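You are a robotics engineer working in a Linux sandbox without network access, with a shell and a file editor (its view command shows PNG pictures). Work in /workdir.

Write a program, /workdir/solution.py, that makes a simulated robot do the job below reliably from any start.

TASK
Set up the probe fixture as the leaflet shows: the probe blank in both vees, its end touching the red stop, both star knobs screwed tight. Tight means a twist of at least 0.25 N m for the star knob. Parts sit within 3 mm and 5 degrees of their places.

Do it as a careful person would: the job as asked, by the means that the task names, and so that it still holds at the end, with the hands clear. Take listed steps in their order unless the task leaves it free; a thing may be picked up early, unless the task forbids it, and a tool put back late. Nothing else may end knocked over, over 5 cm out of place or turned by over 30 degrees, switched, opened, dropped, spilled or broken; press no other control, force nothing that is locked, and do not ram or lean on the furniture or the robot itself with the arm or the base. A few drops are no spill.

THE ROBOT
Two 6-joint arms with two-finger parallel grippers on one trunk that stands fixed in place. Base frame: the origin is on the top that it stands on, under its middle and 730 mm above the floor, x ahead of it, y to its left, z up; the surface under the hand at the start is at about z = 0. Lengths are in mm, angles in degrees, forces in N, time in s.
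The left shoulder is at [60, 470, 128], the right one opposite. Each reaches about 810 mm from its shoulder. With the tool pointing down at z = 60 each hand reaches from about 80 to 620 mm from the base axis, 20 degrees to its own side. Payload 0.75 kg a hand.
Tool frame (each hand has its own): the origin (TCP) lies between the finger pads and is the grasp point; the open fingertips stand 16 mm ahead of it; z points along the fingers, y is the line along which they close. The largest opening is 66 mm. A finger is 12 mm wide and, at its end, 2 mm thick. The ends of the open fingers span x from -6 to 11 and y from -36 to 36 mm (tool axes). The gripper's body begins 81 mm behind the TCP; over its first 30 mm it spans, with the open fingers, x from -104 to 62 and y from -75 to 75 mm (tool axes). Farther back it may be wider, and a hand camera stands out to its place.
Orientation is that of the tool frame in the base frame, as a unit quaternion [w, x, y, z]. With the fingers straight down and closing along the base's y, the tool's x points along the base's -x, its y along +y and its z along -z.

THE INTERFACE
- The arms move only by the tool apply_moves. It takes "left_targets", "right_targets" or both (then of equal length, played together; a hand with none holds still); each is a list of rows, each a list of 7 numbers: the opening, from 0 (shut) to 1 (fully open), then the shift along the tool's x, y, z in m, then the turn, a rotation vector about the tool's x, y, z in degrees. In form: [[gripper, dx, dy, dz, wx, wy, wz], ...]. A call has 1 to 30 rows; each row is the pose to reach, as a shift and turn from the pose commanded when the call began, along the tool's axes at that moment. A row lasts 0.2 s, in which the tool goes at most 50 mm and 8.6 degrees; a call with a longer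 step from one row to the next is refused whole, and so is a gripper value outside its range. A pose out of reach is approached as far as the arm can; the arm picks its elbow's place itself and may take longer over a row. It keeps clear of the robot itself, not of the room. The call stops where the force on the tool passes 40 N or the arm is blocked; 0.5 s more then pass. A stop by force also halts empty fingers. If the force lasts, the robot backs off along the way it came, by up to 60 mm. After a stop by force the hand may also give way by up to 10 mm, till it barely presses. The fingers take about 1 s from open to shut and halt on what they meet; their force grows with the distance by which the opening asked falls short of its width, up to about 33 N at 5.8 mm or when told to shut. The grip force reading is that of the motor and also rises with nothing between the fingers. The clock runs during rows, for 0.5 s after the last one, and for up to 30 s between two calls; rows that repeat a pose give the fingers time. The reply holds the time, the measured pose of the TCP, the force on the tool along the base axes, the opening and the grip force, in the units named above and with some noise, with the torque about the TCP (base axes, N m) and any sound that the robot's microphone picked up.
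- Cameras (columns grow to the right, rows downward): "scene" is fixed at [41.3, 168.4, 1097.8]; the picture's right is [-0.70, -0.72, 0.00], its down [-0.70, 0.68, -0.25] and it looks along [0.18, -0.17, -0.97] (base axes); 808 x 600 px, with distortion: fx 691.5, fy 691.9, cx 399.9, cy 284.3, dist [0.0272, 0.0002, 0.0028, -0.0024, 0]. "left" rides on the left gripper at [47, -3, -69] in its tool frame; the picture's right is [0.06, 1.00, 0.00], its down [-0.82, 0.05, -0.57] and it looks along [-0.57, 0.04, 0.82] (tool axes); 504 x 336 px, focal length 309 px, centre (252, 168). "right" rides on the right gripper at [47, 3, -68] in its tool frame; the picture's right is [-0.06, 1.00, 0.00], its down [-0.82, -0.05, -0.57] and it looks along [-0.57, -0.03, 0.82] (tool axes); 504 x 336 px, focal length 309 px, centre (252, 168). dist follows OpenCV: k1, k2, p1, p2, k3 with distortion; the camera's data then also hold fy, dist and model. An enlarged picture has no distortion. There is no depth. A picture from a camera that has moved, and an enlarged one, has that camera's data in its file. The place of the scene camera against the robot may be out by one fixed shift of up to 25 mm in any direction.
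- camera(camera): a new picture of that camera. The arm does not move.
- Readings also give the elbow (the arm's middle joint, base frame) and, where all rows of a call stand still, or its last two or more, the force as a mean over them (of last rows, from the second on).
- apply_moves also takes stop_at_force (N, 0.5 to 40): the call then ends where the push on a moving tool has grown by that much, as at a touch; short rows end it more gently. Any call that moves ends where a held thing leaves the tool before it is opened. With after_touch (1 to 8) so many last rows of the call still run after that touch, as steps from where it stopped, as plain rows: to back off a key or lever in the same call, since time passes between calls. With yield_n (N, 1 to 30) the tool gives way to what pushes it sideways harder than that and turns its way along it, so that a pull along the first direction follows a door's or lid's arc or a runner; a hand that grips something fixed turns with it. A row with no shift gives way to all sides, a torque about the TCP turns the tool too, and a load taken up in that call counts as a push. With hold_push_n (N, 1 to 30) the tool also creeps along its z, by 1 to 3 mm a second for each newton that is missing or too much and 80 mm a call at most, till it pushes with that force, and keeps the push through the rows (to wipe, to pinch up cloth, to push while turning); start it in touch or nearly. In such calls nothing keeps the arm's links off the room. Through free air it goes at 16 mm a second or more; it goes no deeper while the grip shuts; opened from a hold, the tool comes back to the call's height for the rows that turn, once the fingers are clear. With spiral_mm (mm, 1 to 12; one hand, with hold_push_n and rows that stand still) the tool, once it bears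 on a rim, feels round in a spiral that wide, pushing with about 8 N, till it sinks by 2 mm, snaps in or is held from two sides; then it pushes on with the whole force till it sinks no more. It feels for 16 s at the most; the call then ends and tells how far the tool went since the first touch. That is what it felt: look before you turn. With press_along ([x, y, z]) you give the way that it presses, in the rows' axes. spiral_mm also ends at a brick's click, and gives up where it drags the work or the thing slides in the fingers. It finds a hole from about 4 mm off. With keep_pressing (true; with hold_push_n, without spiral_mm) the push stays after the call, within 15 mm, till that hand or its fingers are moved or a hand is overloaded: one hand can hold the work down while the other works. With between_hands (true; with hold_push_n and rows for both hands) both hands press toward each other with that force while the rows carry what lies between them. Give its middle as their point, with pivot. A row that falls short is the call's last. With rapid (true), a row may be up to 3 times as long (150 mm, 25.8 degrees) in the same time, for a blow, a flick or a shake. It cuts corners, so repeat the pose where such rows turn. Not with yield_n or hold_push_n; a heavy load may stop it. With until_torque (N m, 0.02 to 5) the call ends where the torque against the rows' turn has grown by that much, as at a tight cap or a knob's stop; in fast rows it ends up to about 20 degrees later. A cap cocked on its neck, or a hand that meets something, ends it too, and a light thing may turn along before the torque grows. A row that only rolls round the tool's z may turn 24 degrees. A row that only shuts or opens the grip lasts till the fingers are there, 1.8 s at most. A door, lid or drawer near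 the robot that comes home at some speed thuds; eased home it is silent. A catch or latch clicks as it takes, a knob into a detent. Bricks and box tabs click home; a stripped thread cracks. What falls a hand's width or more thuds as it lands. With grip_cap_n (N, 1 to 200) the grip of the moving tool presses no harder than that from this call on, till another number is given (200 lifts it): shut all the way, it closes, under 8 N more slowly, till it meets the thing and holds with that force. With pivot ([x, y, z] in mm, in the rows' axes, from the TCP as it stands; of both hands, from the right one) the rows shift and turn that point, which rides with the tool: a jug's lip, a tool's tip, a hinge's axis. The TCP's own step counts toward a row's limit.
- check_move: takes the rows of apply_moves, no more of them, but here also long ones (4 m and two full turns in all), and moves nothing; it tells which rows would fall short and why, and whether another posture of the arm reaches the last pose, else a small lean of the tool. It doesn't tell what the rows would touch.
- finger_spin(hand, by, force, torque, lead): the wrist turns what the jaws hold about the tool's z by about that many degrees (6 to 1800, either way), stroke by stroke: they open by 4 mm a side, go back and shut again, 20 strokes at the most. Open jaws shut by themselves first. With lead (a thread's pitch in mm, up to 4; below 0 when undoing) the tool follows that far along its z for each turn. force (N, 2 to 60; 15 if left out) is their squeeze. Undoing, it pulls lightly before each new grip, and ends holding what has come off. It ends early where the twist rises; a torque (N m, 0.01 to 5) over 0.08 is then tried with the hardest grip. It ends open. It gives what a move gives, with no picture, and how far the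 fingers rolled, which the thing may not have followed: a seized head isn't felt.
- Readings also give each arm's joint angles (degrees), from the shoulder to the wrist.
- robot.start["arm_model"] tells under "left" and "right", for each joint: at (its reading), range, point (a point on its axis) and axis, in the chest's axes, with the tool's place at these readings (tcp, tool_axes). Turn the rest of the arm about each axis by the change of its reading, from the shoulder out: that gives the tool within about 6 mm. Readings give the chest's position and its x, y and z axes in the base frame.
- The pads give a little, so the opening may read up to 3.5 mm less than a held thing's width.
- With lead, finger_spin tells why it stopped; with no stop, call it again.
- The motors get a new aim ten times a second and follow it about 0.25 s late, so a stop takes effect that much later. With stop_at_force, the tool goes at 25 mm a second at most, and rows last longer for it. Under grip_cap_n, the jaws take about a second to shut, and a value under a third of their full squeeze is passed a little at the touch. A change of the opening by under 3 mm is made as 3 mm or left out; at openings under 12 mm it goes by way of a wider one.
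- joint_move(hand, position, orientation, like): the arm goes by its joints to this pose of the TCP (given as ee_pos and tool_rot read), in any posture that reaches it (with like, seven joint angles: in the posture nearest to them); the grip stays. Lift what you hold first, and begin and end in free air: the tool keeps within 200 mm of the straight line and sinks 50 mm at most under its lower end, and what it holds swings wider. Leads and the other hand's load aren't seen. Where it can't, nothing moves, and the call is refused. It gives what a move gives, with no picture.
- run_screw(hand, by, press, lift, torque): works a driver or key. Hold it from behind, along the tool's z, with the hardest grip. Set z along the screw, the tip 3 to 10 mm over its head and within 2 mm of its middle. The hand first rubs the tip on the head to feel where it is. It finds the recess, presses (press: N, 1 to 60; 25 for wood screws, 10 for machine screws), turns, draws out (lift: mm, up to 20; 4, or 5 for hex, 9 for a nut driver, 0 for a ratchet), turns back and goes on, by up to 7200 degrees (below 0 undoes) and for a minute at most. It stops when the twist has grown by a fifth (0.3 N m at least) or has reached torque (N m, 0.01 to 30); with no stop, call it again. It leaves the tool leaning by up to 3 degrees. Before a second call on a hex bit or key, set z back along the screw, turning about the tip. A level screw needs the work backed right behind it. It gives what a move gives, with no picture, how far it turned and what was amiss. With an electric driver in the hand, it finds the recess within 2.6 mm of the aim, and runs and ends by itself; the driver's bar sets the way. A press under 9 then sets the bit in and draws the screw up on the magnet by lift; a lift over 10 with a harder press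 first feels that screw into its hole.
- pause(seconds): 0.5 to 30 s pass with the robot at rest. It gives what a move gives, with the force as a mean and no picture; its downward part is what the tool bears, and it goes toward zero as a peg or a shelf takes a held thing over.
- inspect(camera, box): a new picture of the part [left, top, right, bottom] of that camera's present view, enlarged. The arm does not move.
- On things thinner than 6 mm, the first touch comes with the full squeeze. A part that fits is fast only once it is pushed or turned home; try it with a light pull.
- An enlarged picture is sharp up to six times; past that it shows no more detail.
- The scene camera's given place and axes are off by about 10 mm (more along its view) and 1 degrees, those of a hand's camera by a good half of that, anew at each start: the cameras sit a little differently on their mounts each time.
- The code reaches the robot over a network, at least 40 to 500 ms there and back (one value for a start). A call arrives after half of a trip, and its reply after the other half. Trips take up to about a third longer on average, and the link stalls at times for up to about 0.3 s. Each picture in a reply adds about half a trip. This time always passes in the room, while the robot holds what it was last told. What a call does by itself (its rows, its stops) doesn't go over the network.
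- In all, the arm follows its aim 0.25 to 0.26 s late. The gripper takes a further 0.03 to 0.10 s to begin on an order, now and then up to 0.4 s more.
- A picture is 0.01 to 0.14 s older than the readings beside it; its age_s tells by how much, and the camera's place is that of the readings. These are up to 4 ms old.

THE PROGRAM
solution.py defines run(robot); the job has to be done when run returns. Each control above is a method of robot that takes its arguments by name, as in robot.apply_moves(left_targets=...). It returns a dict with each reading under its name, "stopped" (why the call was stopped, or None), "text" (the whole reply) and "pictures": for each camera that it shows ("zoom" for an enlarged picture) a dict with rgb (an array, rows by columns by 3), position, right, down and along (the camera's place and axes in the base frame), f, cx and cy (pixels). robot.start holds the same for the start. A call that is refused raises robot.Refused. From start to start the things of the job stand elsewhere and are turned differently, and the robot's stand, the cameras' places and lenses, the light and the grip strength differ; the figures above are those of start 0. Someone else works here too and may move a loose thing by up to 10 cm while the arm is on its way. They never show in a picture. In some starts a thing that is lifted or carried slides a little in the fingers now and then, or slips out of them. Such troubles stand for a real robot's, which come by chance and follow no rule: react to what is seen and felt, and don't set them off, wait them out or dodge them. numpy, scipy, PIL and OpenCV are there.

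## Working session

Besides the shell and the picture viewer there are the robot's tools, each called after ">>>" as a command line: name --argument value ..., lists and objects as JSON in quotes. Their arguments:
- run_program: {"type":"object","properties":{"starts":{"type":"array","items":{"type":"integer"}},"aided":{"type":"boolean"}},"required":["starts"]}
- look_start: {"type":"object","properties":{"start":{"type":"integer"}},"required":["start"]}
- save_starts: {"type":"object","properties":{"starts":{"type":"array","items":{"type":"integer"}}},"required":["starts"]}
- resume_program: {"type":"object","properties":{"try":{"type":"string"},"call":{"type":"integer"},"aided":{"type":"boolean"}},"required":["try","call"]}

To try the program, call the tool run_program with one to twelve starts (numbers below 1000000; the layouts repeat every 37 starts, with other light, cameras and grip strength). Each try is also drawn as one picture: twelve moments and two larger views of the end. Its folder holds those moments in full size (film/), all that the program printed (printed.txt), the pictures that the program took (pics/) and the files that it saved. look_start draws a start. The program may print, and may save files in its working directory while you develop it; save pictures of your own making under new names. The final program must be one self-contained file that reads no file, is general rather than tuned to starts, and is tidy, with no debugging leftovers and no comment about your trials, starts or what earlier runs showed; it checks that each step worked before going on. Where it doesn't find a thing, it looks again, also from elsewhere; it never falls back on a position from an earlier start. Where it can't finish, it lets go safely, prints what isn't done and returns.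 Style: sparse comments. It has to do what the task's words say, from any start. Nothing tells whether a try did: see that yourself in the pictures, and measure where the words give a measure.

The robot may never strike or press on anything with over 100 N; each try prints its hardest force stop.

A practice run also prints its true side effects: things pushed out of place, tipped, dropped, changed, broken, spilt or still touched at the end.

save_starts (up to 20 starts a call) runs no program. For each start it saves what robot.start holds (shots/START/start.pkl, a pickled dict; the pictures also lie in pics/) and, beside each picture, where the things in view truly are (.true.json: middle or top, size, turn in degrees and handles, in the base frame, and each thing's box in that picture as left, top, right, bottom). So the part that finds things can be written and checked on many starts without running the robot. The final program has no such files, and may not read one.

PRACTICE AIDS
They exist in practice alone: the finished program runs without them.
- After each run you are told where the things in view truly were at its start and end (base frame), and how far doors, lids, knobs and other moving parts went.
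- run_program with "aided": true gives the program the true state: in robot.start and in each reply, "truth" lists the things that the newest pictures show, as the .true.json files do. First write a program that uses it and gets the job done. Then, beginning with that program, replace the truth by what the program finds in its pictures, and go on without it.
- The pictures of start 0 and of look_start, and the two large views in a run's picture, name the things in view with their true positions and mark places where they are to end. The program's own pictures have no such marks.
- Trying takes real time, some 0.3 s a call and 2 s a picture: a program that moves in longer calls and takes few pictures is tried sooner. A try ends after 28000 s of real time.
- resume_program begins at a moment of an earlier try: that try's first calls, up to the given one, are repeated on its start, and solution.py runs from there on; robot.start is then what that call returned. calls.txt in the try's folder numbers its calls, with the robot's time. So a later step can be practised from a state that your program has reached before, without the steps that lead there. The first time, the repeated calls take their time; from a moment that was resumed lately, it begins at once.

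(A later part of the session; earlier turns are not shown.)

```bash
cd /workdir && cat src/g_arm.py; cat src/f_terrain.py
```

```text
class Mishap(Exception):
    """A step went wrong in a way that looking again may mend."""


class OutOfReach(Mishap):
    """The arm did not get to a pose."""


class Friction:
    """How far an arm's joints trail their command; offsets and the dead bands' sizes are learnt on the way."""

    NOISE = 0.12

    def __init__(self, rig):
        self.rig, self.learnt, self.doubt = rig, np.zeros(12), np.diag([0.3] * 6 + [0.12] * 6) ** 2

    def model(self, q, way):
        load = self.rig.weight_torques(q)
        middle = np.array([0, 0.19 + 0.17 * load[0], 0.4, 0, 0.02 + 0.45 * load[3], 0])
        drag = -way * np.array([0.135, 0.465 + 0.095 * abs(load[0]), 0.45, 0.14, 0.2, 0.2])
        return middle + drag, np.hstack([np.eye(6), np.diag(drag)])

    def lead(self, q, way):
        """The command at which the joints stop at q when they come that way."""
        lag, slopes = self.model(q, way)
        return np.clip(q - lag - slopes @ self.learnt, *self.rig.chain.range.T)

    def unsettle(self, spread):
        self.doubt[:6, :6] += np.eye(6) * np.square(spread)

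    def learn(self, q, way, error):
        H = self.model(q, way)[1][way != 0]
        S = H @ self.doubt @ H.T + self.NOISE ** 2 * np.eye(len(H))
        gain, most = self.doubt @ H.T @ np.linalg.inv(S), 2.5 * np.sqrt(np.diag(S))
        self.learnt += gain @ np.clip(error[way != 0], -most, most)
        self.doubt -= gain @ H @ self.doubt


class Arm:
    """One arm, steered in true poses; its commands lead the joints by their friction."""

    IDLE = np.array([0.06, 0.06, 0.09, 0.2, 0.2, 0.2])
    NEW_LOAD = np.array([0, 0.15, 0.08, 0, 0.08, 0])

    def __init__(self, robot, side):
        self.robot, self.side = robot, side
        self.rig = Rig(robot.start, side)
        self.chain, self.sign = self.rig.chain, 1 if side == "left" else -1
        self.grip, self.held = 1.0, None
        self.take(robot.start)
        self.aim, self.friction = self.q, Friction(self.rig)

    def take(self, reply):
        self.reply = reply
        self.q = self.chain.inverse(read_pose(reply, self.side))
        self.width = reply[self.side + "_width"]

    @property
    def pose(self):
        return self.rig.true_pose(self.q)

    def rebase(self):
        """After a stop the robot's command is unknown; a move by the joints sets it anew."""
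        self.aim = self.friction.lead(self.q, np.zeros(6))
        T = self.chain.forward(self.aim)
        x, y, z, w = Rotation.from_matrix(T[:3, :3]).as_quat().tolist()
        try:
            self.take(self.robot.joint_move(hand=self.side, position=T[:3, 3].tolist(), orientation=[w, x, y, z],
                                            like=list(self.reply[self.side + "_joint angles"])))
            self.friction.unsettle(0.06)
        except self.robot.Refused:
            log('REBASE refused')  #D
            self.friction.unsettle(1.0)

    def rows(self, poses):
        back = inv(self.chain.forward(self.aim))
        return {self.side + "_targets": [[self.grip, *(D[:3, 3] / 1000).tolist(), *rotvec(D[:3, :3]).tolist()] for D in back @ poses]}

    def send(self, aims):
        for k in range(0, len(aims), 30):
            some = aims[k:k + 30]
            self.take(self.robot.apply_moves(**self.rows(np.array([self.chain.forward(q) for q in some]))))
            self.aim = some[-1]
            if self.reply["stopped"] or "short by" in self.reply["text"]:
                stop = self.reply["stopped"]
                log('SHORT', [l for l in self.reply['text'].split('\n') if 'short by' in l][:1], self.q, self.reply[self.side + '_ft_force'])  #D
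                self.rebase()
                raise Mishap(f"the {self.side} arm was stopped: {stop}") if stop else OutOfReach(f"the {self.side} arm fell short")

    def check_reach(self, T):
        """Asks the robot whether it gets to a pose nearby without meeting itself."""
        q = self.rig.joints_for(T)
        rows = self.rows(self.chain.forward(self.friction.lead(q, np.sign(q - self.q)))[None])
        if "fall short" in self.robot.check_move(**rows)["text"]:
            raise OutOfReach(f"the {self.side} arm would fall short")

    def steps(self, a, b, pace):
        """Rows from one joint vector to another, at most pace millimetres each."""
        n = 1
        while True:
            rows = np.linspace(a, b, n + 1)
            poses = [self.chain.forward(q) for q in rows]
            moves = [inv(A) @ B for A, B in zip(poses, poses[1:])]
            over = max(max(np.linalg.norm(D[:3, 3]) / pace, np.linalg.norm(rotvec(D[:3, :3])) / 8.3) for D in moves)
            if over <= 1:
                return list(rows[1:])
            n = max(n + 1, int(n * over))

    def follow(self, path, pace=45.0, rest=1, free=True):
        """Moves through joint vectors; the first row takes up the slack, and moves in free air teach the friction."""
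        ways = [np.sign(b - a) * (np.abs(b - a) > self.IDLE) for a, b in zip([self.q, *path], path)]
        rows = self.steps(self.aim, self.friction.lead(self.q, ways[0]), 45)
        for q, way in zip(path, ways):
            rows += self.steps(rows[-1], self.friction.lead(q, way), pace)
        self.friction.unsettle(0.05 * min(np.abs(path[-1] - self.q).max() / 30, 1) ** 0.5)
        self.send(rows + rows[-1:] * rest)
        note('move', side=self.side, target=path[-1], q=self.q, aim=self.aim, way=ways[-1], free=free and rest, bias=self.friction.learnt.copy(), held=self.held and self.held.kind.name, load=self.rig.weight_torques(self.q))  #D
        if free and rest:
            self.friction.learn(path[-1], ways[-1], self.q - path[-1])

    def straight(self, T, start=None):
        start = self.pose if start is None else start
        d, turn = T[:3, 3] - start[:3, 3], rotvec(T[:3, :3] @ start[:3, :3].T)
        n = int(np.linalg.norm(d) / 25) + 1
        return [self.rig.joints_for(frame(rot(turn * k / n) @ start[:3, :3], start[:3, 3] + d * k / n)) for k in range(1, n + 1)]

    def slide(self, T, pace=20.0, free=True):
        self.follow(self.straight(T), pace, 1, free)

    def place(self, T, point=FINGERTIP, pace=6.0, free=True):
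        """A short move that puts a point of the tool where T has it; wrist joints that are near enough stay."""
        q = self.rig.joints_for(T)
        q[3:] = np.where(np.abs(q - self.q) < self.IDLE, self.q, q)[3:]
        origins, axes, _ = self.chain.links(q)
        J = np.radians(np.cross(axes[:3], apply(T, point) - origins[:3])).T
        q[:3] += np.linalg.solve(J.T @ J + 0.01 * np.eye(3), J.T @ (apply(T, point) - apply(self.rig.true_pose(q), point)))
        self.follow([q], pace, 1, free)
        return apply(self.pose, point) - apply(T, point)

    def roll(self, by, pace=24.0, **limits):
        """Rolls the wrist alone; tells why that was stopped, if it was. A stop calls for a rebase."""
        angles = np.linspace(0, by, int(abs(by) / pace) + 2)[1:]
        self.take(self.robot.apply_moves(**{self.side + "_targets": [[self.grip, 0, 0, 0, 0, 0, a] for a in wrap(angles).tolist()]}, **limits))
        self.aim = self.aim + [0, 0, 0, 0, 0, by]
        return self.reply["stopped"]

    def hold(self, load):
        self.held = load
        self.friction.unsettle(self.NEW_LOAD)

    def open_to(self, width):
        self.grip = float(np.clip(width / FULL_WIDTH, 0, 1))
        self.send([self.aim] * 2)

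    def look(self, point=None, span=60.0):
        """A picture of the surroundings, or one enlarged about a point to that many millimetres of height."""
        load = None
        if point is None:
            picture = self.robot.camera(camera=self.side)["pictures"][self.side]
            load = self.held and apply(self.held.T, self.held.kind.shape.corners)
        else:
            c = apply(inv(self.rig.camera_pose(self.q)), point)
            half = np.clip(span / 2 * LENS / max(c[2], 1), 28, 168) * np.array([1.5, 1])
            middle = np.clip(c[:2] / max(c[2], 1) * LENS + [252, 168], half, [504, 336] - half)
            box = np.round([*(middle - half), *(middle + half)]).astype(int).tolist()
            picture = self.robot.inspect(camera=self.side, box=box)["pictures"]["zoom"]
        self.rig.tie(read_pose(self.reply, self.side), lens_frame(picture))
        return View(self.rig, picture, self.width, load)


def slab(x, y, length, width, height):
    return block(length, [(-width / 2, height), (width / 2, height)]), frame(p=[x, y, 0])


LABEL_TOP = BOARD_TOP + 0.2
FURNISHINGS = {
    "left": [slab(-70, 0, 26, 180, 17), slab(-117, 0, 13, 86, LABEL_TOP), slab(80, -55, 26, 9, 32), slab(80, 55, 26, 9, 32)],
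    "right": [slab(90, 0, 26, 180, 23), slab(-117, 0, 13, 86, LABEL_TOP), slab(14.5, -30, 7, 7, 17), slab(5, -89, 7, 7, 17),
              slab(-78, -60, 12, 12, 17), slab(-78, -100, 12, 12, 17)],
    "plate": [slab(0, 0, 260, 130, PLATE_TOP)] + [(turned([(4, 0), (4, STUD_TOP - 1), (3, STUD_TOP)]), on_plate(x, y, 0)) for x, y in STUDS]}
LEAFLET = block(430, [(0, 2), (132, 285), (150, 285)])
ARM_FOOT, ARM_COLUMN, POLE = turned([(102, 0), (102, 20)]), turned([(62, 0), (62, 130)]), turned([(50, 0), (50, 40), (25, 40), (25, 400)])


class Terrain:
    """Heights of all that stands on the table, on a grid; floor holds those of the flat tops alone."""

    CELL, CORNER, SIZE = 2.0, np.array([-160.0, -700.0]), (480, 700)

    def __init__(self, marks, things):
        self.floor = np.zeros(self.SIZE, np.float32)
        for mark in marks:
            self.floor[mark.covers(self.grid())] = mark.top
        self.height, self.fixed, self.grown = self.floor.copy(), things, {}
        for shape, T in things:
            self.add(shape, T)

    @classmethod
    def grid(cls):
        xy = (np.indices(cls.SIZE).transpose(1, 2, 0) + 0.5) * cls.CELL + cls.CORNER
        return np.concatenate([xy, np.zeros((*cls.SIZE, 1))], -1)

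    def cells(self, X):
        ij = np.clip(((X[..., :2] - self.CORNER) / self.CELL).astype(int), 0, np.array(self.SIZE) - 1)
        return ij[..., 0], ij[..., 1]

    def add(self, shape, T):
        X = apply(T, shape.skin)
        for d in ((-0.7, -0.7, 0), (-0.7, 0.7, 0), (0.7, -0.7, 0), (0.7, 0.7, 0)):
            np.maximum.at(self.height, self.cells(X + d), X[:, 2].astype(np.float32))

    def with_parts(self, parts):
        other = copy.copy(self)
        other.height, other.grown = self.height.copy(), {}
        flat = [part for part in parts if part.seat is not None and not part.kind.round]
        for part in flat:
            other.add(part.kind.shape, part.T)
        other.floor = np.where(other.height > self.height, other.height, self.floor)
        for part in parts:
            if part not in flat:
                other.add(part.kind.shape, part.T)
        return other

    def under(self, X, margin=0):
        """The greatest height within a margin round each point."""
        if margin not in self.grown:
            size = 2 * round(margin / self.CELL) + 1
            self.grown[margin] = cv2.dilate(self.height, cv2.getStructuringElement(cv2.MORPH_ELLIPSE, (size, size)))
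        return self.grown[margin][self.cells(X)]

    def hides(self, eye, X):
        way = (eye - X) / np.linalg.norm(eye - X, axis=1, keepdims=True)
        P = X + np.r_[1.2, 3:80:3][:, None, None] * way
        return (P[..., 2] < self.under(P) - 0.5).any(0)

    def owners(self, view):
        """For each pixel of a picture, the number of the big fixed thing that it shows, or zero."""
        if view.owners is None:
            mask = np.zeros(view.hidden.shape, np.uint8)
            for k, X in enumerate(apply(T, shape.skin[::1 + len(shape.skin) // 1500]) for shape, T in self.fixed if shape.radius > 30):
                X = X[(X - view.eye) @ view.T[:3, 2] > 15]
                if len(X):
                    cv2.fillConvexPoly(mask, cv2.convexHull(np.round(view.project(X)).astype(np.int32)), k + 1)
            view.owners = cv2.dilate(mask, np.ones((7, 7), np.uint8))
        return view.owners


def ground_map(views, colour):
    """For each cell of the table, the share of the pictures that show that colour there."""
    X = Terrain.grid()
    total, seen = np.zeros((2, *Terrain.SIZE), np.float32)
    for view in views:
        near = np.linalg.norm(X - view.eye, axis=-1) < 520
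        uv = view.project(X[near])
        clear, t = view.clear(uv), view.tones(uv)
        total[near] += clear * colour(t) * (t[:, 0] > 3.5)
        seen[near] += clear
    return total / (seen + 0.3)


def find_leaflet(terrain, paper, mat):
    """The pose of the leaflet, from its white lower margin."""
    ys = np.arange(-210, 211, 10)
    inside = [(5, y, 0) for y in ys]
    outside = [(-5, y, 0) for y in ys] + [(x, y, 0) for x in (4, 8, 12, 16) for y in (-222, 222)]
    places = np.stack(np.meshgrid(np.arange(420, 620, 2), np.arange(-180, 180, 4), 0), -1).reshape(-1, 3)
    best, evidence = (-np.inf,), paper - mat
    for turn in range(-10, 11):
        a, b = (evidence[terrain.cells(places[:, None] + X @ rot([0, 0, turn]).T)].sum(1) for X in (inside, outside))
        best = max(best, ((a - b).max(), (a - b).argmax(), turn))
    return frame(rot([0, 0, best[2] - 90]), places[best[1]])


def turns(v):
    return Rotation.from_rotvec(v, degrees=True).as_matrix().astype(np.float32)


def spaced(p, score, gap, count):
    """Indices of the best points that keep a gap between them."""
    order, keep = np.argsort(-score), []
    while len(order) and len(keep) < count:
        keep.append(order[0])
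        order = order[np.linalg.norm(p[order] - p[order[0]], axis=1) > gap]
    return np.array(keep, int)


class Search:
    """Looks for parts of one kind in some pictures. A guess is a rotation and the place of the part's middle."""

    def __init__(self, kind, views, terrain=None, wide=False):
        self.kind, self.shape, self.views, self.terrain, self.wide = kind, kind.shape, views, terrain, wide
        self.colours = [self.colouring(view) for view in views]
        self.random = np.random.default_rng(int(views[-1].rgb.sum()))

    def colouring(self, view):
        """How much each pixel looks like the part. Flat steel mirrors any colour, and a fixed thing's own colour counts little."""
        colour = self.kind.colour(tones(view.rgb) - view.rig.mat).astype(np.float32)
        if self.wide:
            if self.kind is VEE:
                colour = np.maximum(colour, 0.6 * oddness(view.rgb))
            owners = self.terrain.owners(view)
            for k in set(np.unique(owners)) - {0}:
                c = colour[owners == k]
                usual = np.percentile(c, 92)
                colour[owners == k] = np.maximum(0.35 * c, ramp(c, usual + 0.05, usual + 0.4))
        return colour

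    def rate(self, R, p, tolerance):
        """How well each guess meets the pictures' edges, and how well their colours."""
        edges, hue, seen, topped = np.zeros((4, len(p)), np.float32)
        middle, n = self.shape.centre.astype(np.float32), self.shape.sketches.shape[1] // 2
        crowns = self.shape.crowns[(R[:, 2] @ SIDES.T).argmax(1)]
        for view, colour in zip(self.views, self.colours):
            d, axes = (view.eye - p).astype(np.float32), view.T[:3, :3].astype(np.float32)
            height, width = view.hidden.shape
            off = np.abs(view.project(p) - view.centre) - self.shape.radius * view.f / 200
            i = np.flatnonzero((off < view.centre).all(1) & ((d * d).sum(1) < 400 ** 2))
            side = ((d[i, None] @ R[i])[:, 0] @ SIDES.T).argmax(1)
            c = (np.concatenate([self.shape.sketches[side], crowns[i]], 1) - middle) @ (R[i].transpose(0, 2, 1) @ axes) - (d[i] @ axes)[:, None]
            scale = view.f / np.maximum(c[..., 2], 1)
            u, v = (c[..., k] * scale + np.float32(view.centre[k] + 0.5) for k in (0, 1))
            way = np.round(np.arctan2(u[:, n:2 * n] - u[:, :n], v[:, :n] - v[:, n:2 * n]) * (8 / np.pi)).astype(int) % 8
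            at = np.clip(v, 0, height - 1).astype(int) * width + np.clip(u, 0, width - 1).astype(int)
            clear = (view.hidden.ravel()[at] == 0) & (u > 1) & (u < width - 1) & (v > 1) & (v < height - 1)
            gap = view.edge_gaps().ravel()[way * (height * width) + at[:, :n]] / np.minimum(8 * np.hypot(1.3, tolerance * scale[:, :1]), 255)
            edges[i] += (np.maximum(1 - gap * gap, 0) * clear[:, :n]).mean(1)
            seen[i] += clear[:, :n].mean(1)
            hue[i] += (colour.ravel()[at[:, 2 * n:]] * clear[:, 2 * n:]).mean(1)
            topped[i] += clear[:, 2 * n:].mean(1)
        return edges / (seen + 0.7), hue / (topped + 0.5)

    def merit(self, R, p, tolerance):
        if len(p) > 2000:
            return np.concatenate([self.merit(R[k:k + 2000], p[k:k + 2000], tolerance) for k in range(0, len(p), 2000)])
        edges, hue = self.rate(R, p, tolerance)
        if self.terrain is None:
            return edges
        X = self.shape.extremes @ R.transpose(0, 2, 1) + p[:, None]
        sunk = ramp((self.terrain.floor[self.terrain.cells(X)] - X[..., 2]).max(1), 1.5, 5) * (np.abs(R[:, 2, 2]) < 0.99)
        sunk = np.maximum(sunk, ramp(X[..., 2].min(1), -1, -3))
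        buried = ramp(self.terrain.under(p) - p[:, 2], -1.5, 1) * ((R[:, 2, 2] < 0.97) | (self.kind not in RINGED))
        return edges + 0.6 * hue - 0.5 * buried - 0.2 * sunk

    def guesses(self, ground, count):
        """Guesses in all ways of resting, wherever the pictures agree on the part's colour."""
        found = []
        ground = ground + UP * self.terrain.floor[self.terrain.cells(ground)][:, None]
        feet = np.concatenate([ground + UP * lift for lift in {0, self.kind.lift}])
        for k, rest in enumerate(self.kind.rests):
            z = (self.shape.corners - self.shape.centre) @ rest[2]
            own, seen = np.zeros((2, len(feet)))
            for view, colour in zip(self.views, self.colours):
                uv = view.project(feet + UP * (np.ptp(z) - 1))
                clear = view.clear(uv)
                own, seen = own + clear * remap(colour, uv), seen + clear
            weight = np.maximum(own / (seen + 0.7) - 0.2, 0) ** 3 + 1e-6 * (seen > 0) + 1e-10
            n = count // (2 + k)
            p = feet[evenly(weight, n)] + self.random.normal(0, 1, (n, 3)) * [1, 1, 0] - UP * z.min()
            yaw, spin = (turns(self.random.uniform(0, most, (n, 1)) * UP) for most in (360, 360 * self.kind.round))
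            R = yaw @ rest.astype(np.float32) @ spin
            found.append(self.leaned(R, p, self.random.random(n) < 0.5))
        return joined(found)

    def leaned(self, R, p, some):
        """Tips some guesses at random and lets them down on what is under them."""
        R[some] = turns(self.random.normal(0, 4 if self.kind is BLANK else 20, (some.sum(), 3)) * [1, 1, 0]) @ R[some]
        X = self.shape.samples @ R[some].transpose(0, 2, 1) + p[some, None]
        p[some, 2] += np.sort(self.terrain.under(X) - X[..., 2], 1)[:, -2]
        return R, p

    def refine(self, R, p, keep, lever):
        """Breeds the best guesses toward the pictures; the lever tells how much a turn sets two of them apart."""
        def marks(R, p):
            return np.hstack([p, lever * R[:, :, 2], lever * R[:, :, 1] * (not self.kind.round)])

        best = spaced(marks(R, p), self.merit(R, p, 4), 5, keep)
        for tolerance, share in ((3.5, 1), (3, 0.75), (2.4, 0.6), (1.8, 0.5), (1.3, 0.4), (1, 0.35), (0.7, 0.3)):
            n, brood = len(best), 40
            d = (self.random.random((n * brood, 6)) < 0.5) * self.random.normal(0, 0.6 * tolerance, (n * brood, 6))
            d[::brood] = 0
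            R, p = turns(d[:, :3] * 57 / self.shape.radius) @ R[best].repeat(brood, 0), p[best].repeat(brood, 0) + d[:, 3:]
            merit = self.merit(R, p, tolerance)
            best = merit.reshape(n, brood).argmax(1) + brood * np.arange(n)
            best = best[spaced(marks(R[best], p[best]), merit[best], 4, max(1, int(keep * share)))]
        return [frame(r, c - r @ self.shape.centre) for r, c in zip(Rotation.from_matrix(R[best]).as_matrix(), p[best])]

    def as_guesses(self, poses):
        poses = np.reshape(poses, (-1, 4, 4))
        return poses[:, :3, :3].astype(np.float32), poses[:, :3, :3] @ self.shape.centre + poses[:, :3, 3]

    def near(self, T):
        return [view for view in self.views if np.linalg.norm(view.eye - apply(T, self.shape.centre)) < 400]

    def unnatural(self, T):
        """How much a pose floats, sinks into things or would topple."""
        X = apply(T, self.shape.skin[evenly(np.linalg.norm(self.shape.area, axis=1), 600)])
        floating, clearance = ramp((X[:, 2] - self.terrain.under(X, 4)).min(), 3, 6), X[:, 2] - self.terrain.under(X, 2)
        if abs(T[2, 2]) > 0.99 or self.kind is BLANK:
            return floating
        feet = X[clearance < max(clearance.min(), 0) + 1.5] - apply(T, self.shape.centre)
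        toppling = ramp(max((feet @ heading(a)).min() for a in range(0, 360, 20)), 1.5, 6)
        on_edge = self.kind is WASHER and abs(T[2, 2]) < 0.7 and np.ptp(feet[:, 2]) < 3
        return max(floating, ramp(np.mean(X[:, 2] < self.terrain.under(X) - 1.5), 0.12, 0.3), 0.8 * toppling, on_edge)

    def lettered(self, T):
        """Whether what would be a lying pin has stripes across it, as print has."""
        if self.kind is not PIN or abs(T[2, 2]) > 0.8:
            return 0.0
        stripes = []
        for view in self.near(T):
            across = unit(np.cross(view.eye - T[:3, 3], T[:3, 2]))
            uv = view.project(apply(T, np.arange(5, 25, 0.5)[:, None] * UP) + np.arange(-3, 4)[:, None, None] * across)
            if view.clear(uv).all():
                stripes.append(np.abs(np.diff(view.tones(uv)[..., 0])).mean())
        return ramp(np.median(stripes or [0]), 0.04, 0.12)

    def judged(self, T):
        """A part with that pose, scored from 0 to 1 by how sure it is."""
        hue = self.rate(*self.as_guesses(T), 0.5)[1][0]
        share, length = support(self.shape, T, self.near(T), self.terrain.hides)
        mirrors = self.kind.colour in (is_steel, is_polished) and not self.wide
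        score = share * ramp(hue, -0.15 - 0.75 * mirrors, 0.55) * (1 - 0.5 * self.unnatural(T)) * (1 - 0.7 * self.lettered(T))
        score *= 0.9 if self.kind.rested(T, self.terrain) is None else 1
        return Part(self.kind, T, score, (score - 0.3) * length)

    def polished(self, T):
        T = fitted(self.kind, T, self.near(T), self.terrain, (2.5, 1.5, 1))
        if self.kind is BLANK:
            slid = np.array([shifted(T, T[:3, 2] * d) for d in np.arange(-120, 120, 1.5)])
            T = fitted(self.kind, slid[self.merit(*self.as_guesses(slid), 1.2).argmax()], self.near(T), self.terrain, (3, 1.5, 1))
        return self.judged(T)

    def find(self, ground, count, lever=2.5):
        """Likely parts over some points of the table, best first."""
        parts = [self.polished(T) for T in self.refine(*self.guesses(ground, count), int(count ** 0.5 / 2.5), lever)]
        best = spaced(np.array([part.centre for part in parts]), np.array([part.evidence for part in parts]), max(8, 0.6 * self.shape.radius), 10)
        return sorted((parts[k] for k in best), key=lambda part: -part.score)

    def study(self, ground, T, depths):
        """The one part in close pictures; it is tried turned over, and while there is doubt the search is deepened."""
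        def better(parts):
            return max(parts + [best], key=lambda part: part.evidence)

        best = self.polished(T)
        for count in depths:
            best = better(self.find(ground, count, min(self.shape.radius / 2, 15)))
            turned_over = [nudged(best.T, np.r_[180 * axis, 0, 0, 0], best.centre) for axis in best.T[:3, :3].T]
            best = better([self.polished(T) for T in self.refine(*self.as_guesses(turned_over), 10, 15)])
            if not 0.12 < best.score < 0.6:
                break
        return self.judged(fitted(self.kind, best.T, self.views, self.terrain))


def fitted(kind, T, views, terrain, reaches=(2, 1.2, 0.8, 0.6)):
    """The pose of a part on the table, set flat on what it rests on where the pictures allow."""
    rough, T = T, fit_pose(kind.shape, T, views, reaches, information(5, 5, 8, 3, 3, 3), terrain.hides)
    flat = next((pose for pose in (kind.rested(T, terrain), kind.rested(rough, terrain)) if pose is not None), None)
    if flat is None:
        return T
    flat = fit_pose(kind.shape, flat, views, reaches[-2:], information(0.02, 0.02, 8, 3, 3, 0.3), terrain.hides)
    return flat if support(kind.shape, flat, views, terrain.hides)[0] > 0.85 * support(kind.shape, T, views, terrain.hides)[0] else T
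```

```bash
cd /workdir && cat state_at.py tmp/st.py; cat src/dev.py; for s in 66 62 38; do grep -B9 "MISHAP the" runs/021_start$s/log.txt | grep -E "plan|gauge|MISHAP" | cut -c1-200; done
```

```text
"""replay a run's own program up to the first plan at or after each given call; saves the job there"""
import sys,os,pickle,glob
from logs import load
RUN=sys.argv[1]; CALLS=[int(a) for a in sys.argv[2:]]
d=sorted(glob.glob(f'/workdir/runs/{RUN}*'),key=len)[0]
L=[e for e in load(RUN,False) if not e[1].startswith('note')]
os.makedirs('/workdir/tmp/rp'+RUN,exist_ok=True); os.chdir('/workdir/tmp/rp'+RUN)
exec(open(d+'/solution.py').read())
exec(open('/workdir/src/state.py').read())
def dec(r):
    r=dict(r); r['pictures']={c:dict(p,rgb=cv2.imdecode(p['rgb'],-1)) for c,p in r['pictures'].items()}; return r
class Fake:
    class Refused(Exception): pass
    def __init__(s): s.start=dec(L[0][3]); s.i=0
    def __getattr__(s,name):
        def call(**kw):
            if s.i+1>=len(L): sys.exit()
            if L[s.i+1][0]!=_R.n: raise s.Refused('replayed refusal')
            s.i+=1; assert L[s.i][1]==name,(s.i,name,L[s.i][1]); return dec(L[s.i][3])
        return call
JOB=[]; _ji=Job.__init__
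def ji(s,r): JOB.append(s); _ji(s,r)
Job.__init__=ji
note=note_fit=lambda *a,**k:None
Rec.put=lambda s,name,kw,r: None
_pt=plan_transfer
def plan_transfer(arms,terrain,mat,part,seat):
    if _R.n>=CALLS[0]:
        save_state(JOB[0],f'{d}/state{_R.n}.pkl',(part,seat)); print('saved',_R.n); CALLS.pop(0)
        if not CALLS: sys.exit()
    return _pt(arms,terrain,mat,part,seat)
run(Fake())
import sys,types,pickle; sys.path.insert(0,'/workdir')
exec(open('/workdir/solution.py').read()); exec(open('/workdir/src/state.py').read())
def state(run,n): return load_state(f'/workdir/runs/{run}/state{n}.pkl',types.SimpleNamespace())
import pickle as _pk, sys as _sys
np.set_printoptions(suppress=True,linewidth=250,precision=2)
_R=None
class Rec:
    def __init__(s, robot):
        global _R; _R=s
        s.r=robot; s.start=robot.start; s.Refused=robot.Refused; s.n=0; s.t=0; s.truth={}; s.mis=[]
        s.f=open('log.pkl','wb'); s.txt=open('log.txt','w'); s.put('start',{},robot.start)
    def put(s,name,kw,r):
        s.t=r.get('time_s',s.t)
        for t in r.get('truth',[]): s.truth[t['name'],tuple(t['centre'])]=(s.n,t)
        d={k:v for k,v in r.items() if k not in('pictures','truth')}
        d['true']=[(t['name'],t['centre'],t.get('tilt'),t.get('yaw')) for t in r.get('truth',[])] if r.get('pictures') else []
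        d['pictures']={c:{a:(cv2.imencode('.png',b)[1] if a=='rgb' else b) for a,b in p.items()} for c,p in r.get('pictures',{}).items()}
        _pk.dump((s.n,name,kw,d),s.f); s.f.flush()
        if r.get('sound') or 'sound' in r.get('text',''): log('SOUND',[l for l in r['text'].split('\n') if 'sound' in l])
    def __getattr__(s,name):
        def call(**kw):
            s.n+=1
            r=getattr(s.r,name)(**kw); s.put(name,kw,r); return r
        return call
def note(name,**kw):
    if _R: _pk.dump((_R.n,'note:'+name,kw,{}),_R.f)
def log(*a):
    if not _R: return print(*a)
    print('%d|%.0f'%(_R.n,_R.t),*a,file=_R.txt,flush=True)
    if a[0]=='MISHAP': _R.mis.append('%d %s'%(_R.n,str(a[1])[:60]))
def note_fit(kind,T,views,terrain,prior):
    import zlib
    note('fit',where=_sys._getframe(1).f_code.co_name,kind=kind.name,T=T,prior=prior,
         views=[dict(n=v.n,T=v.T,mat=v.rig.mat,hidden=zlib.compress(np.packbits(v.hidden).tobytes(),1)) for v in views],
         height=zlib.compress(terrain.height.tobytes(),1),floor=zlib.compress(terrain.floor.tobytes(),1))
def truth_gap(scene,part):
    pl=[t for n,t in _R.truth.values() if t['name']=='tooling plate'] if _R else []
    if not pl: return ''
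    G=scene.plate.T@inv(frame(rot([0,0,pl[-1]['yaw']]),[*pl[-1]['centre'][:2],0]))
    d=[np.linalg.norm(apply(G,t['centre'])-part.centre) for n,t in _R.truth.values() if part.kind.name.split()[-1] in t['name']]
    return 'T%.0f'%min(d or [999])
def finish():
    import resource
    print('t %.0f cpu %.0f MB %d'%(_R.t,time.process_time(),resource.getrusage(0).ru_maxrss/1024),_R.mis[:6])
737|1199 plan star knob right cost 1.0 tilts 20 20  [390.64  61.28  68.  ]
748|1215   gauge 0 [0.84 0.84 0.85] [ 0.29 -0.05 -0.2 ] [ 0.06 -1.46 -0.17] w 38.6
748|1215 MISHAP the star knob cannot be put down as it is held
681|1267 plan star knob right cost 1.2 tilts 20 20  [298.92 113.05  68.  ]
692|1286   gauge 8 [0.76 0.82 0.83] [-1.48 -0.11  0.05] [ 0.2  -2.02 -0.1 ] w 38.6
692|1286 MISHAP the star knob cannot be put down as it is held
684|1157   gauge 6 [0.59 0.72 0.72] [-0.69  0.23  0.69] [ 0.01 -6.82  0.  ] w 20.6
695|1178 plan washer right cost 1.8 tilts 10 10  [402.83  29.59  56.3 ]
706|1193   gauge 0 [0.8  0.8  0.81] [-0.67  0.03  1.52] [-0.01  0.67 -0.  ] w 20.6
706|1193 MISHAP the washer cannot be put down as it is held
```

```bash
cd /workdir && cat src/i_scene.py src/e_parts.py
```

```text
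SURVEY = [(480, 140, 180, -10), (480, 160, -170, -25), (260, 100, 150, -10), (320, 450, -135, -5), (420, 460, -90, -10), (460, 450, -60, -10),
          (240, 440, -30, -25), (220, 360, -30, -25), (180, 320, -30, -25), (160, 280, -15, -25), (140, 260, -90, -25), (140, 140, 0, -10),
          (340, 140, 30, -10), (300, 20, 0, -10), (420, 260, 60, -10), (460, 300, 90, -10), (260, -20, 90, -25), (180, 140, 90, -10),
          (380, 380, 150, -10)]
EASIEST_FIRST = [VEE, BLANK, PIN, STOP, SETTER, STRAP, KNOB, POST, WASHER]
FAINT, SURE, PLAIN = 0.15, 0.42, 0.55


class Unfinished(Exception):
    """The job cannot be brought to its end."""


class Scene:
    """What the arms have seen of the table, and the ways to see more."""

    def __init__(self, robot):
        self.arms = [Arm(robot, side) for side in ("left", "right")]
        self.calibration = Calibration([arm.rig for arm in self.arms])
        self.boards, self.plate, self.parts, self.busy = [], None, [], None
        self.random = np.random.default_rng(0)
        self.leaflets = [frame(rot([0, 0, -90]), [455, y, 0]) for y in (-110, 150)]
        self.rebuild()

    def rebuild(self):
        marks = self.boards + [self.plate] * bool(self.plate)
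        things = [(shape, mark.T @ T) for mark in marks for shape, T in FURNISHINGS[mark.name]] + [(LEAFLET, T) for T in self.leaflets]
        things += [(shape, frame(p=arm.chain.shoulder * [1, 1, 0])) for arm in self.arms for shape in (ARM_FOOT, ARM_COLUMN)]
        self.bare = Terrain(marks, things + [(POLE, frame())])

    def terrain(self, without=None):
        carried = [arm.held.part for arm in self.arms if arm.held]
        return self.bare.with_parts([part for part in self.parts if part is not without and part not in carried and part.score >= SURE])

    def travel(self, arm, T, rest=2):
        """Moves over the things. The other arm makes room first, and its stops have reset this arm's command too."""
        if self.busy is not arm:
            if self.busy:
                self.park(self.busy)
            arm.rebase()
        self.busy = arm
        arm.follow(route(arm, self.terrain(), T), rest=rest)

    def park(self, arm):
        arm.follow(route(arm, self.terrain(), frame(tool_axes(0), [320, 430 * arm.sign, 220])), rest=0)
        self.busy = None

    def sweep(self, arm, scatter=0):
        """Pictures of an arm's half of the table."""
        views, arm.grip = [], 1.0
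        for x, y, yaw, lean in SURVEY:
            dx, dy, turn = self.random.uniform(-scatter, scatter, 3)
            T = frame(tool_axes(yaw * arm.sign + turn, lean), [min(x + dx, 480), min(y + dy, 460) * arm.sign, 195])
            if np.isfinite(posture_cost(arm, T)):
                with contextlib.suppress(Mishap):
                    self.travel(arm, T)
                    views.append(arm.look())
        return views

    def circle(self, arm, point, distance, count, span=None, taken=(), facing=None):
        """Pictures of a point from several sides."""
        views = []
        if not arm.held:
            arm.grip = 1.0
        for T in viewpoints(arm, self.terrain(), point, distance, count, taken, facing):
            with contextlib.suppress(OutOfReach):
                self.travel(arm, T)
            views.append(arm.look(point, span) if span else arm.look())
        if not views:
            raise Mishap("no place was found to look from")
        return views

    def nearest_arm(self, point):
        reach = [abs(np.linalg.norm((point - arm.chain.shoulder)[:2]) - 300) - 150 * (arm is self.busy) for arm in self.arms]
        return self.arms[int(np.argmin(reach))]

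    def find_board(self, arm):
        for scatter in (0, 25, 25):
            views = self.sweep(arm, scatter)
            learn_mat_colour(views)
            board = Landmark(arm.side, BOARD_HALF, BOARD_TOP, is_wood)
            board.search(views, (200, 500), sorted((150 * arm.sign, 450 * arm.sign)), range(-24, 25, 3))
            self.calibration.settle(views, (40, 25, 14, 8, 4, 3), [board])
            log('board', board.place, board.agreement(views))  #D
            if board.agreement(views) > 0.5:
                self.boards.append(board)
                return views
            self.calibration.forget(views)
            arm.rig.set_errors(0 * arm.rig.errors)
        raise Unfinished(f"the {arm.side} board of parts was not found")

    def find_plate(self, views):
        """Finds the plate anew; what is fitted to it moves along."""
        old, plate, terrain = self.plate, plate_mark(), self.terrain()
        if old is None:
            plate.search(views, (150, 470), (-200, 220), range(0, 180, 4))
        else:
            plate.search(views, old.place[0] + [-120, 120], old.place[1] + [-120, 120], old.place[2] + np.arange(-60, 61, 4))
        self.calibration.settle(views, (20, 10, 6), [plate])
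        if old is None:
            shades = []
            for _ in range(2):
                plate.place[2] += 180
                holes = apply(plate.T, np.c_[HOLES, np.full(len(HOLES), PLATE_TOP - 1)])
                shades.append(np.mean(np.concatenate([view.tones(view.project(holes))[view.clear(view.project(holes)), 0] for view in views])))
            plate.place[2] += 180 * (shades[0] < shades[1])
        self.calibration.settle(views, (4, 3, 2), [plate])
        log('plate', plate.place, plate.agreement(views))  #D
        if plate.agreement(views) < 0.4:
            self.calibration.sightings = {key: seen for key, seen in self.calibration.sightings.items() if key[1] is not plate}
            return False
        for part in self.parts:
            if part.seat is not None:
                part.T = plate.T @ inv(old.T) @ part.T
        self.plate = plate
        self.rebuild()
        return True

    def check_plate(self, arm, view):
        """Ties the arm to the plate by one more picture; tells whether the plate was where it had been."""
        cover = self.terrain().hides
        log('  plate agreement %.2f' % self.plate.agreement([view], cover))  #D
        if self.plate.agreement([view], cover) > 0.45:
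            self.calibration.measure([view], 2, [self.plate], cover)
            self.calibration.solve(0.5, 1)
            return True
        for distance in (230, 290):
            views = self.circle(arm, self.plate.T[:3, 3] + PLATE_TOP * UP, distance, 4)
            if self.plate.agreement(views, cover) > 0.5:
                self.calibration.settle(views + [view], (4, 2), [self.plate], cover)
                return False
            if self.find_plate(views):
                return False
        raise Mishap("the plate was lost from sight")

    def tie_to_plate(self, arm, views):
        """Makes an arm's pictures agree with the plate; where they are far off, by way of a twin of it that is free to move."""
        for distance in (190, 240):
            close = self.circle(arm, self.plate.T[:3, 3] + PLATE_TOP * UP, distance, 3)
            views = views + close
            self.calibration.settle(close, (4, 2), self.boards + [self.plate], self.bare.hides)
            log('tie', arm.side, self.plate.agreement(views), self.plate.agreement(close))  #D
            if self.plate.agreement(views) < 0.7:
                twin, (x, y, turn) = plate_mark(), self.plate.place
                twin.search(views, (x - 60, x + 60), (y - 60, y + 60), turn + np.arange(-8, 9, 4))
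                self.calibration.forget(views)
                self.calibration.settle(views, (20, 10, 6, 4), [twin] + [board for board in self.boards if board.name == arm.side])
                self.calibration.merge(twin, self.plate)
                self.calibration.settle(views, (3, 2), self.boards + [self.plate])
                log('twin', twin.place, self.plate.place, self.plate.agreement(views))  #D
            if self.plate.agreement(views) >= 0.7:
                return

    def find_fingers(self, arm):
        """Looks at the fingers in some openings, from where the hand is or else over its board."""
        (board,), shots = [board for board in self.boards if board.name == arm.side], []
        for _ in range(3):
            with contextlib.suppress(Mishap):
                shots = self.circle(arm, board.T[:3, 3], 210, 1, taken=shots) if shots else [arm.look()]
                for width in (36, 10):
                    arm.open_to(width)
                    arm.send([arm.aim])
                    shots.append(arm.look())
                misfit = arm.rig.locate_fingers(shots + [arm.look(apply(arm.pose, FINGERTIP), 30)])
                log('fingers', misfit, (arm.rig.bracket @ inv(arm.rig.mount))[:3, 3])  #D
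                if misfit < 0.7:
                    return
        raise Unfinished(f"the {arm.side} camera did not show its fingers clearly")

    def survey(self):
        for arm in self.arms[::-1]:
            arm.rebase()
            with contextlib.suppress(Mishap):
                self.park(arm)
        sweeps = {arm.side: self.find_board(arm) for arm in self.arms}
        views = sweeps["left"] + sweeps["right"]
        for arm in self.arms:
            if self.find_plate(views):
                break
            views += self.sweep(arm, 25)
        if not self.plate:
            raise Unfinished("the plate was not found")
        self.calibration.settle(views, (3, 2), self.boards + [self.plate])
        for arm in self.arms[::-1]:
            with contextlib.suppress(Mishap):
                self.tie_to_plate(arm, [view for view in views if view.rig is arm.rig])
            self.find_fingers(arm)
        for view in views:
            view.refresh()
        self.mat = ground_map(views, is_mat)
        self.leaflets = [find_leaflet(self.bare, ground_map(views, is_paper), self.mat)]
        self.rebuild()
        X = self.bare.grid()
        for kind in EASIEST_FIRST:
            half = (X[..., 1] * (1 if kind.side == "left" else -1) > 30) & (self.bare.floor < PLATE_TOP)
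            self.spot(kind, sweeps[kind.side], X[half], len(kind.seats))
        for view in views:
            view.gaps = view.owners = None

    def spot(self, kind, views, ground, count):
        """Notes the parts of a kind that some wide pictures suggest; the search is deepened while some are missing."""
        ground, doubtful = ground[(ground[:, 0] > 40) & (ground[:, 0] < 610) & (np.abs(ground[:, 1]) < 530)], []
        for guesses in (14000, 50000):
            terrain = self.terrain()
            free = terrain.under(ground) <= np.maximum(self.bare.under(ground), terrain.floor[terrain.cells(ground)])
            for part in Search(kind, views, terrain, True).find(ground[free], guesses):
                if part.score > FAINT and not any(other.score >= SURE for other in self.twins(part)):
                    log('spot', kind.name, guesses, '%s t%.0f s%.2f %s;' % (part.centre.round(), angle_between(part.T[:3, 2], UP), part.score, truth_gap(self, part)))  #D
                    sure = part.score >= SURE and count > 0
                    (self.parts if sure else doubtful).append(part)
                    count -= sure
            if not count:
                break
        for part in sorted(doubtful, key=lambda part: -part.score)[:count + 2]:
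            if not any(other.kind is kind for other in self.twins(part)):
                part.score = min(part.score, SURE - 0.01)
                self.parts.append(part)

    def twins(self, part):
        return [other for other in self.parts if np.linalg.norm(other.centre - part.centre) < 7]

    def around(self, point, radius):
        X = self.bare.grid()
        return X[np.linalg.norm((X - point)[..., :2], axis=-1) < radius]

    def examine(self, part):
        """Looks closely at a part; tells whether it is there, and if so leaves it measured."""
        kind, arm = part.kind, self.nearest_arm(part.centre)
        points = apply(part.T, [(0, 0, 25), (0, 0, 174)]) if kind is BLANK else [part.centre]
        views = [view for point in points for view in self.circle(arm, point, 150, 2, min(2 * kind.shape.radius + 40, 120))]
        terrain, ground = self.terrain(part), self.around(part.centre, 16)
        best = Search(kind, views, terrain).study(ground, part.T, (4000,))
        if best.score > 0.08 and (best.score < 0.58 or best.T[2, 2] < 0.999):
            log('examine first', kind.name, best.centre, 'tilt %.0f score %.2f' % (angle_between(best.T[:3, 2], UP), best.score))  #D
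            with contextlib.suppress(Mishap):
                views += self.circle(arm, best.centre, 140, 1, min(2 * kind.shape.radius + 30, 120), views)
            best = Search(kind, views, terrain).study(ground, best.T, (4000,) if kind is BLANK else (4000, 12000, 30000))
        log('examine', kind.name, best.centre, 'moved', best.centre - part.centre, 'tilt %.0f score %.2f' % (angle_between(best.T[:3, 2], UP), best.score), truth_gap(self, best))  #D
        note_fit(kind, best.T, views, terrain, part.T)  #D
        twins = [other for other in self.twins(best) if other is not part]
        if best.score < SURE or any(other.seat is not None for other in twins):
            return False
        self.parts = [other for other in self.parts if other not in twins or other.kind is not kind]
        part.T, part.score, part.views = best.T, best.score, views
        return True

    def locate(self, kind):
        """A loose part of a kind, measured; the search widens from where one was last seen to the whole table."""
        sweeps = sorted(self.arms, key=lambda arm: arm.side != kind.side) * 2
        for _ in range(30):
            loose = [part for part in self.parts if part.kind is kind and part.seat is None]
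            part = max(loose, key=lambda part: part.score + part.favour + (bool(part.views) and part.score > PLAIN), default=None)
            if part and part.views:
                return part
            if part and (part.favour > -1 or not sweeps):
                part.favour -= 0.4
                if self.examine(part):
                    continue
                self.parts.remove(part)
                if part.score >= SURE:
                    views = self.circle(self.nearest_arm(part.centre), part.centre, 250, 5)
                    self.spot(kind, views, self.around(part.centre, 135), 1)
            elif sweeps:
                for part in loose:
                    part.favour = 0.0
                self.spot(kind, self.sweep(sweeps.pop(0), 25), self.bare.grid().reshape(-1, 3), 1)
            else:
                break
        raise Unfinished(f"a {kind.name} was not found")


FULL_WIDTH = 66.0
FINGERTIP = np.array([3.4, 0.0, 16.0])


def spun(count):
    return [frame(rot([0, 0, 360 * k / count])) for k in range(count)]


def either_end(length):
    return spun(24) + [frame(rot([0, 180, 0]), [0, 0, length]) @ T for T in spun(24)]


def on_plate(x, y, z, R=None):
    return frame(R, [x, y, PLATE_TOP + z])


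def both_ways(*angles):
    return sorted({sign * a for a in angles for sign in (-1, 1)})


class Kind:
    """A kind of part.

    likenesses: motions that leave it as it was. rests: turns in which it stays on a flat top, with the risk of leaving it so.
    holds: rows of the point between the pads, the grip's turn, the width there, and depths behind the fingertips.
    spare: more such rows, for a part that is hemmed in.
    entry: the height over its seat at which its point meets its mate. lift: how high the boards may hold it.
    """

    LEANS = both_ways(0, 10, 20, 30, 40, 45, 50, 60, 75, 90, 105, 120, 130, 135, 140, 150, 165, 180)[1:]

    def __init__(self, name, side, colour, shape, likenesses, rests, holds, spare, seats, entry, point=(0, 0, 0), lift=0):
        self.name, self.side, self.colour, self.shape, self.seats, self.entry = name, side, colour, shape, seats, entry
        self.likenesses, self.point, self.lift = np.array(likenesses), np.array(point, float), lift
        self.round = len(likenesses) > 2
        self.rests, self.risks = [rot(turn) for turn, _ in rests], [risk for _, risk in rests]
        rows = [(frame(rot(turn), at) @ frame(rot([0, 180 - lean, 0])) @ frame(p=[0, 0, depth] - FINGERTIP), width, 0.3 * k, at)
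                for at, turn, width, depths in holds + spare for lean in self.LEANS for k, depth in enumerate(depths)]
        self.grasps, self.widths, self.flaws, self.pinches = (np.array(column, float) for column in zip(*rows))
        self.usual = len(self.LEANS) * sum(len(depths) for *_, depths in holds)
        self.flaws[self.usual:] += 3

    def holds(self, spare=False):
        return tuple(column[:None if spare else self.usual] for column in (self.grasps, self.widths, self.flaws))

    def lowest(self, T):
        return apply(T, self.shape.corners)[:, 2].min()

    def rolls(self, T):
        return self.round and abs(T[2, 2]) < 0.9

    def levelled(self, T):
        """The same place; a round part that lies is spun until its x axis is level."""
        up = T[2, :3]
        if not self.round or abs(up[2]) > 0.995:
            return T
        return T @ frame(rot([0, 0, azimuth(up) - 90]))

    def rested(self, T, terrain):
        """The nearest way to rest on the floor, if the pose is that but for the error of measuring."""
        floor = terrain.floor[terrain.cells(apply(T, self.shape.centre))]
        ups = np.array([R[2] @ L[:3, :3] for R in self.rests for L in self.likenesses]) @ self.levelled(T)[:3, :3].T
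        up = ups[ups[:, 2].argmax()]
        if angle_between(up, UP) > min(7, 130 / self.shape.radius):
            return None
        T = nudged(T, np.r_[np.degrees(np.cross(up, UP)), 0, 0, 0], apply(T, self.shape.centre))
        gap = min((self.lowest(T) - floor - lift for lift in (0, self.lift)), key=abs)
        return shifted(T, -gap * UP) if abs(gap) < 2 + self.shape.radius / 50 else T


UPRIGHT, LYING, INVERTED, ON_SIDE = (0, 0, 0), (90, 0, 0), (180, 0, 0), (0, 90, 0)
ACROSS = [(0, 0, 90), (0, 0, -90)]
SPIGOT = [(3.2, 0), (4, 0.8), (4, 12)]
STRAP_SEAT, THREAD_START = 23.3, 46.0
WASHER_SEAT, KNOB_SEAT = STRAP_SEAT + 11, STRAP_SEAT + 15
BLANK_LENGTH, BLANK_CHAMFER, STOP_RADIUS = 200.0, 0.7, 9.95


def endwise(length, *sides):
    """Holds on the two ends of a round part, so far beside its axis."""
    return [((side, 0, length / 2), LYING, length, (3, 1)) for side in sides]


PIN = Kind("dowel pin", "left", is_polished, turned([(3.2, 0), (3.95, 0.8), (3.95, 29.2), (3.2, 30)]), either_end(30),
           [(UPRIGHT, 0.5), (LYING, 2)], [((0, 0, 23), UPRIGHT, 8, (4, 2, 0.5, -0.7, -2.2))], endwise(30, 0, 3.5),
           [on_plate(x, y, -14) for x, y in HOLES[:4]], 14)
VEE = Kind("vee block", "left", is_steel,
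           block(28.1, [(-26, 22), (-3.45, 22), (0, 18.5), (3.45, 22), (26, 22)], [(-17, 5.05), (17, 5.05)]), spun(2),
           [(UPRIGHT, 0), (ON_SIDE, 0), (LYING, 0.5), (INVERTED, 0)],
           [((0, 0, 13), turn, 28, (5, 2)) for turn in ACROSS] + [((0, 0, 13), UPRIGHT, 52, (5, 2))],
           [((0, y, 11), turn, 28, (2,)) for turn in ACROSS for y in (-15, 15)] + [((x, 8, 11), LYING, 22, (4,)) for x in (-6, 6)],
           [on_plate(x, -25, 0) for x in (-50, 50)], 16)
SETTER = Kind("height setter", "right", is_brass, turned([*SPIGOT, (12, 12), (12, 26.7), (6.9, 26.7), (6.9, 34.4)]), spun(24),
              [(UPRIGHT, 1.5), (LYING, 2), (INVERTED, 0)], [((0, 0, 21), UPRIGHT, 24, (4, 2))],
              endwise(34.4, 0) + [((0, 0, 6), UPRIGHT, 8, (2, 0))], [on_plate(*HOLES[4], -12)], 12)
STOP = Kind("end stop", "right", is_red, turned([*SPIGOT, (STOP_RADIUS, 12), (STOP_RADIUS, 42.9), (8.8, 44)]), spun(24),
            [(UPRIGHT, 1.5), (LYING, 2), (INVERTED, 0)], [((0, 0, 30), UPRIGHT, 20, (6, 4, 2))],
            endwise(44, 0) + [((0, 0, z), UPRIGHT, width, (3, 1)) for z, width in ((5, 8), (19, 20), (38, 20))], [on_plate(*HOLES[5], -12)], 12)
POST = Kind("heel post", "right", is_black, turned([*SPIGOT, (7.9, 12), (7.9, 35.3), (2.95, 35.3), (2.95, 42.5), (2.2, 43.3)]), spun(24),
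            [(UPRIGHT, 1.5), (LYING, 2)], [((0, 0, 25), UPRIGHT, 16, (6, 4, 2))],
            endwise(43.3, 0) + [((0, 0, z), UPRIGHT, width, (3, 1)) for z, width in ((5, 8), (17, 16), (31, 16))],
            [on_plate(x, y, -12) for x, y in HOLES[6:]], 12)
BLANK = Kind("probe blank", "left", is_polished, turned([(2, BLANK_CHAMFER), (2, BLANK_LENGTH - BLANK_CHAMFER)]), either_end(BLANK_LENGTH),
             [(LYING, 2)], [(BLANK_LENGTH / 2 * UP, UPRIGHT, 4, (4, 1.2))], [(z * UP, UPRIGHT, 4, (1.2, 0.5)) for z in (100, 85, 65, 40)],
             [on_plate(HOLES[5][0] - STOP_RADIUS - BLANK_LENGTH, -25, 21.3, rot(ON_SIDE))], 3, BLANK_LENGTH / 2 * UP, lift=20)
STRAP = Kind("strap clamp", "right", is_blue, block(21.8, [(-44.9, 4.4), (-23, 11), (44.9, 11)], [(4, 4.4), (35.7, 3.8)]), spun(1),
             [(UPRIGHT, 0), (INVERTED, 0), (ON_SIDE, 0), ((0, -90, 0), 0), ((-90, 0, 0), 2)],
             [((0, 4, 6), turn, 22, (3, 1)) for turn in ACROSS] + [((0, 0, 5.5), (turn, 0, 0), 11, (3,)) for turn in (-90, 90)],
             [((0, y, 5.5), turn, width, (2,)) for y in (-18, 22, 38) for turn, width in ((ACROSS[0], 22), (ACROSS[1], 22), (LYING, 11))],
             [on_plate(x, y - 4, STRAP_SEAT) for x, y in STUDS], STUD_TOP - STRAP_SEAT, (0, 4, 0))
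WASHER = Kind("washer", "right", is_steel, turned([(10.8, 0), (10.8, 4)], [(4.6, 4)]), spun(24),
              [(UPRIGHT, 0)], [((0, 0, 2), UPRIGHT, 22, (3, 1.2, 0))], [],
              [on_plate(x, y, WASHER_SEAT) for x, y in STUDS], STUD_TOP - WASHER_SEAT, lift=8)
KNOB = Kind("star knob", "right", is_black,
            turned([(8.9, 0), (8.9, 9.5), (14, 9.5, 0.9), (19.9, 12.7, 2.2), (19.9, 22.6, 2.2), (16.4, 25, 1.5)], [(6.6, 25), (4.7, 25), (4.7, 0), (8.8, 0)], 7),
            spun(24), [(UPRIGHT, 0), ((45, 0, 0), 1), (LYING, 4), (INVERTED, 0)], [((0, 0, 18), UPRIGHT, 40, (6, 3))], endwise(25, 4),
            [on_plate(x, y, THREAD_START) for x, y in STUDS], STUD_TOP - THREAD_START)
STEPS = [PIN, VEE, SETTER, STOP, POST, BLANK, STRAP, WASHER, KNOB]
RINGED = STRAP, WASHER, KNOB


class Part:
    def __init__(self, kind, T, score=0.0, evidence=0.0):
        self.kind, self.T, self.score, self.evidence = kind, T, score, evidence
        self.seat, self.views, self.shunned, self.favour, self.faintest = None, [], [], 0.0, 0.25

    @property
    def centre(self):
        return apply(self.T, self.kind.shape.centre)
```

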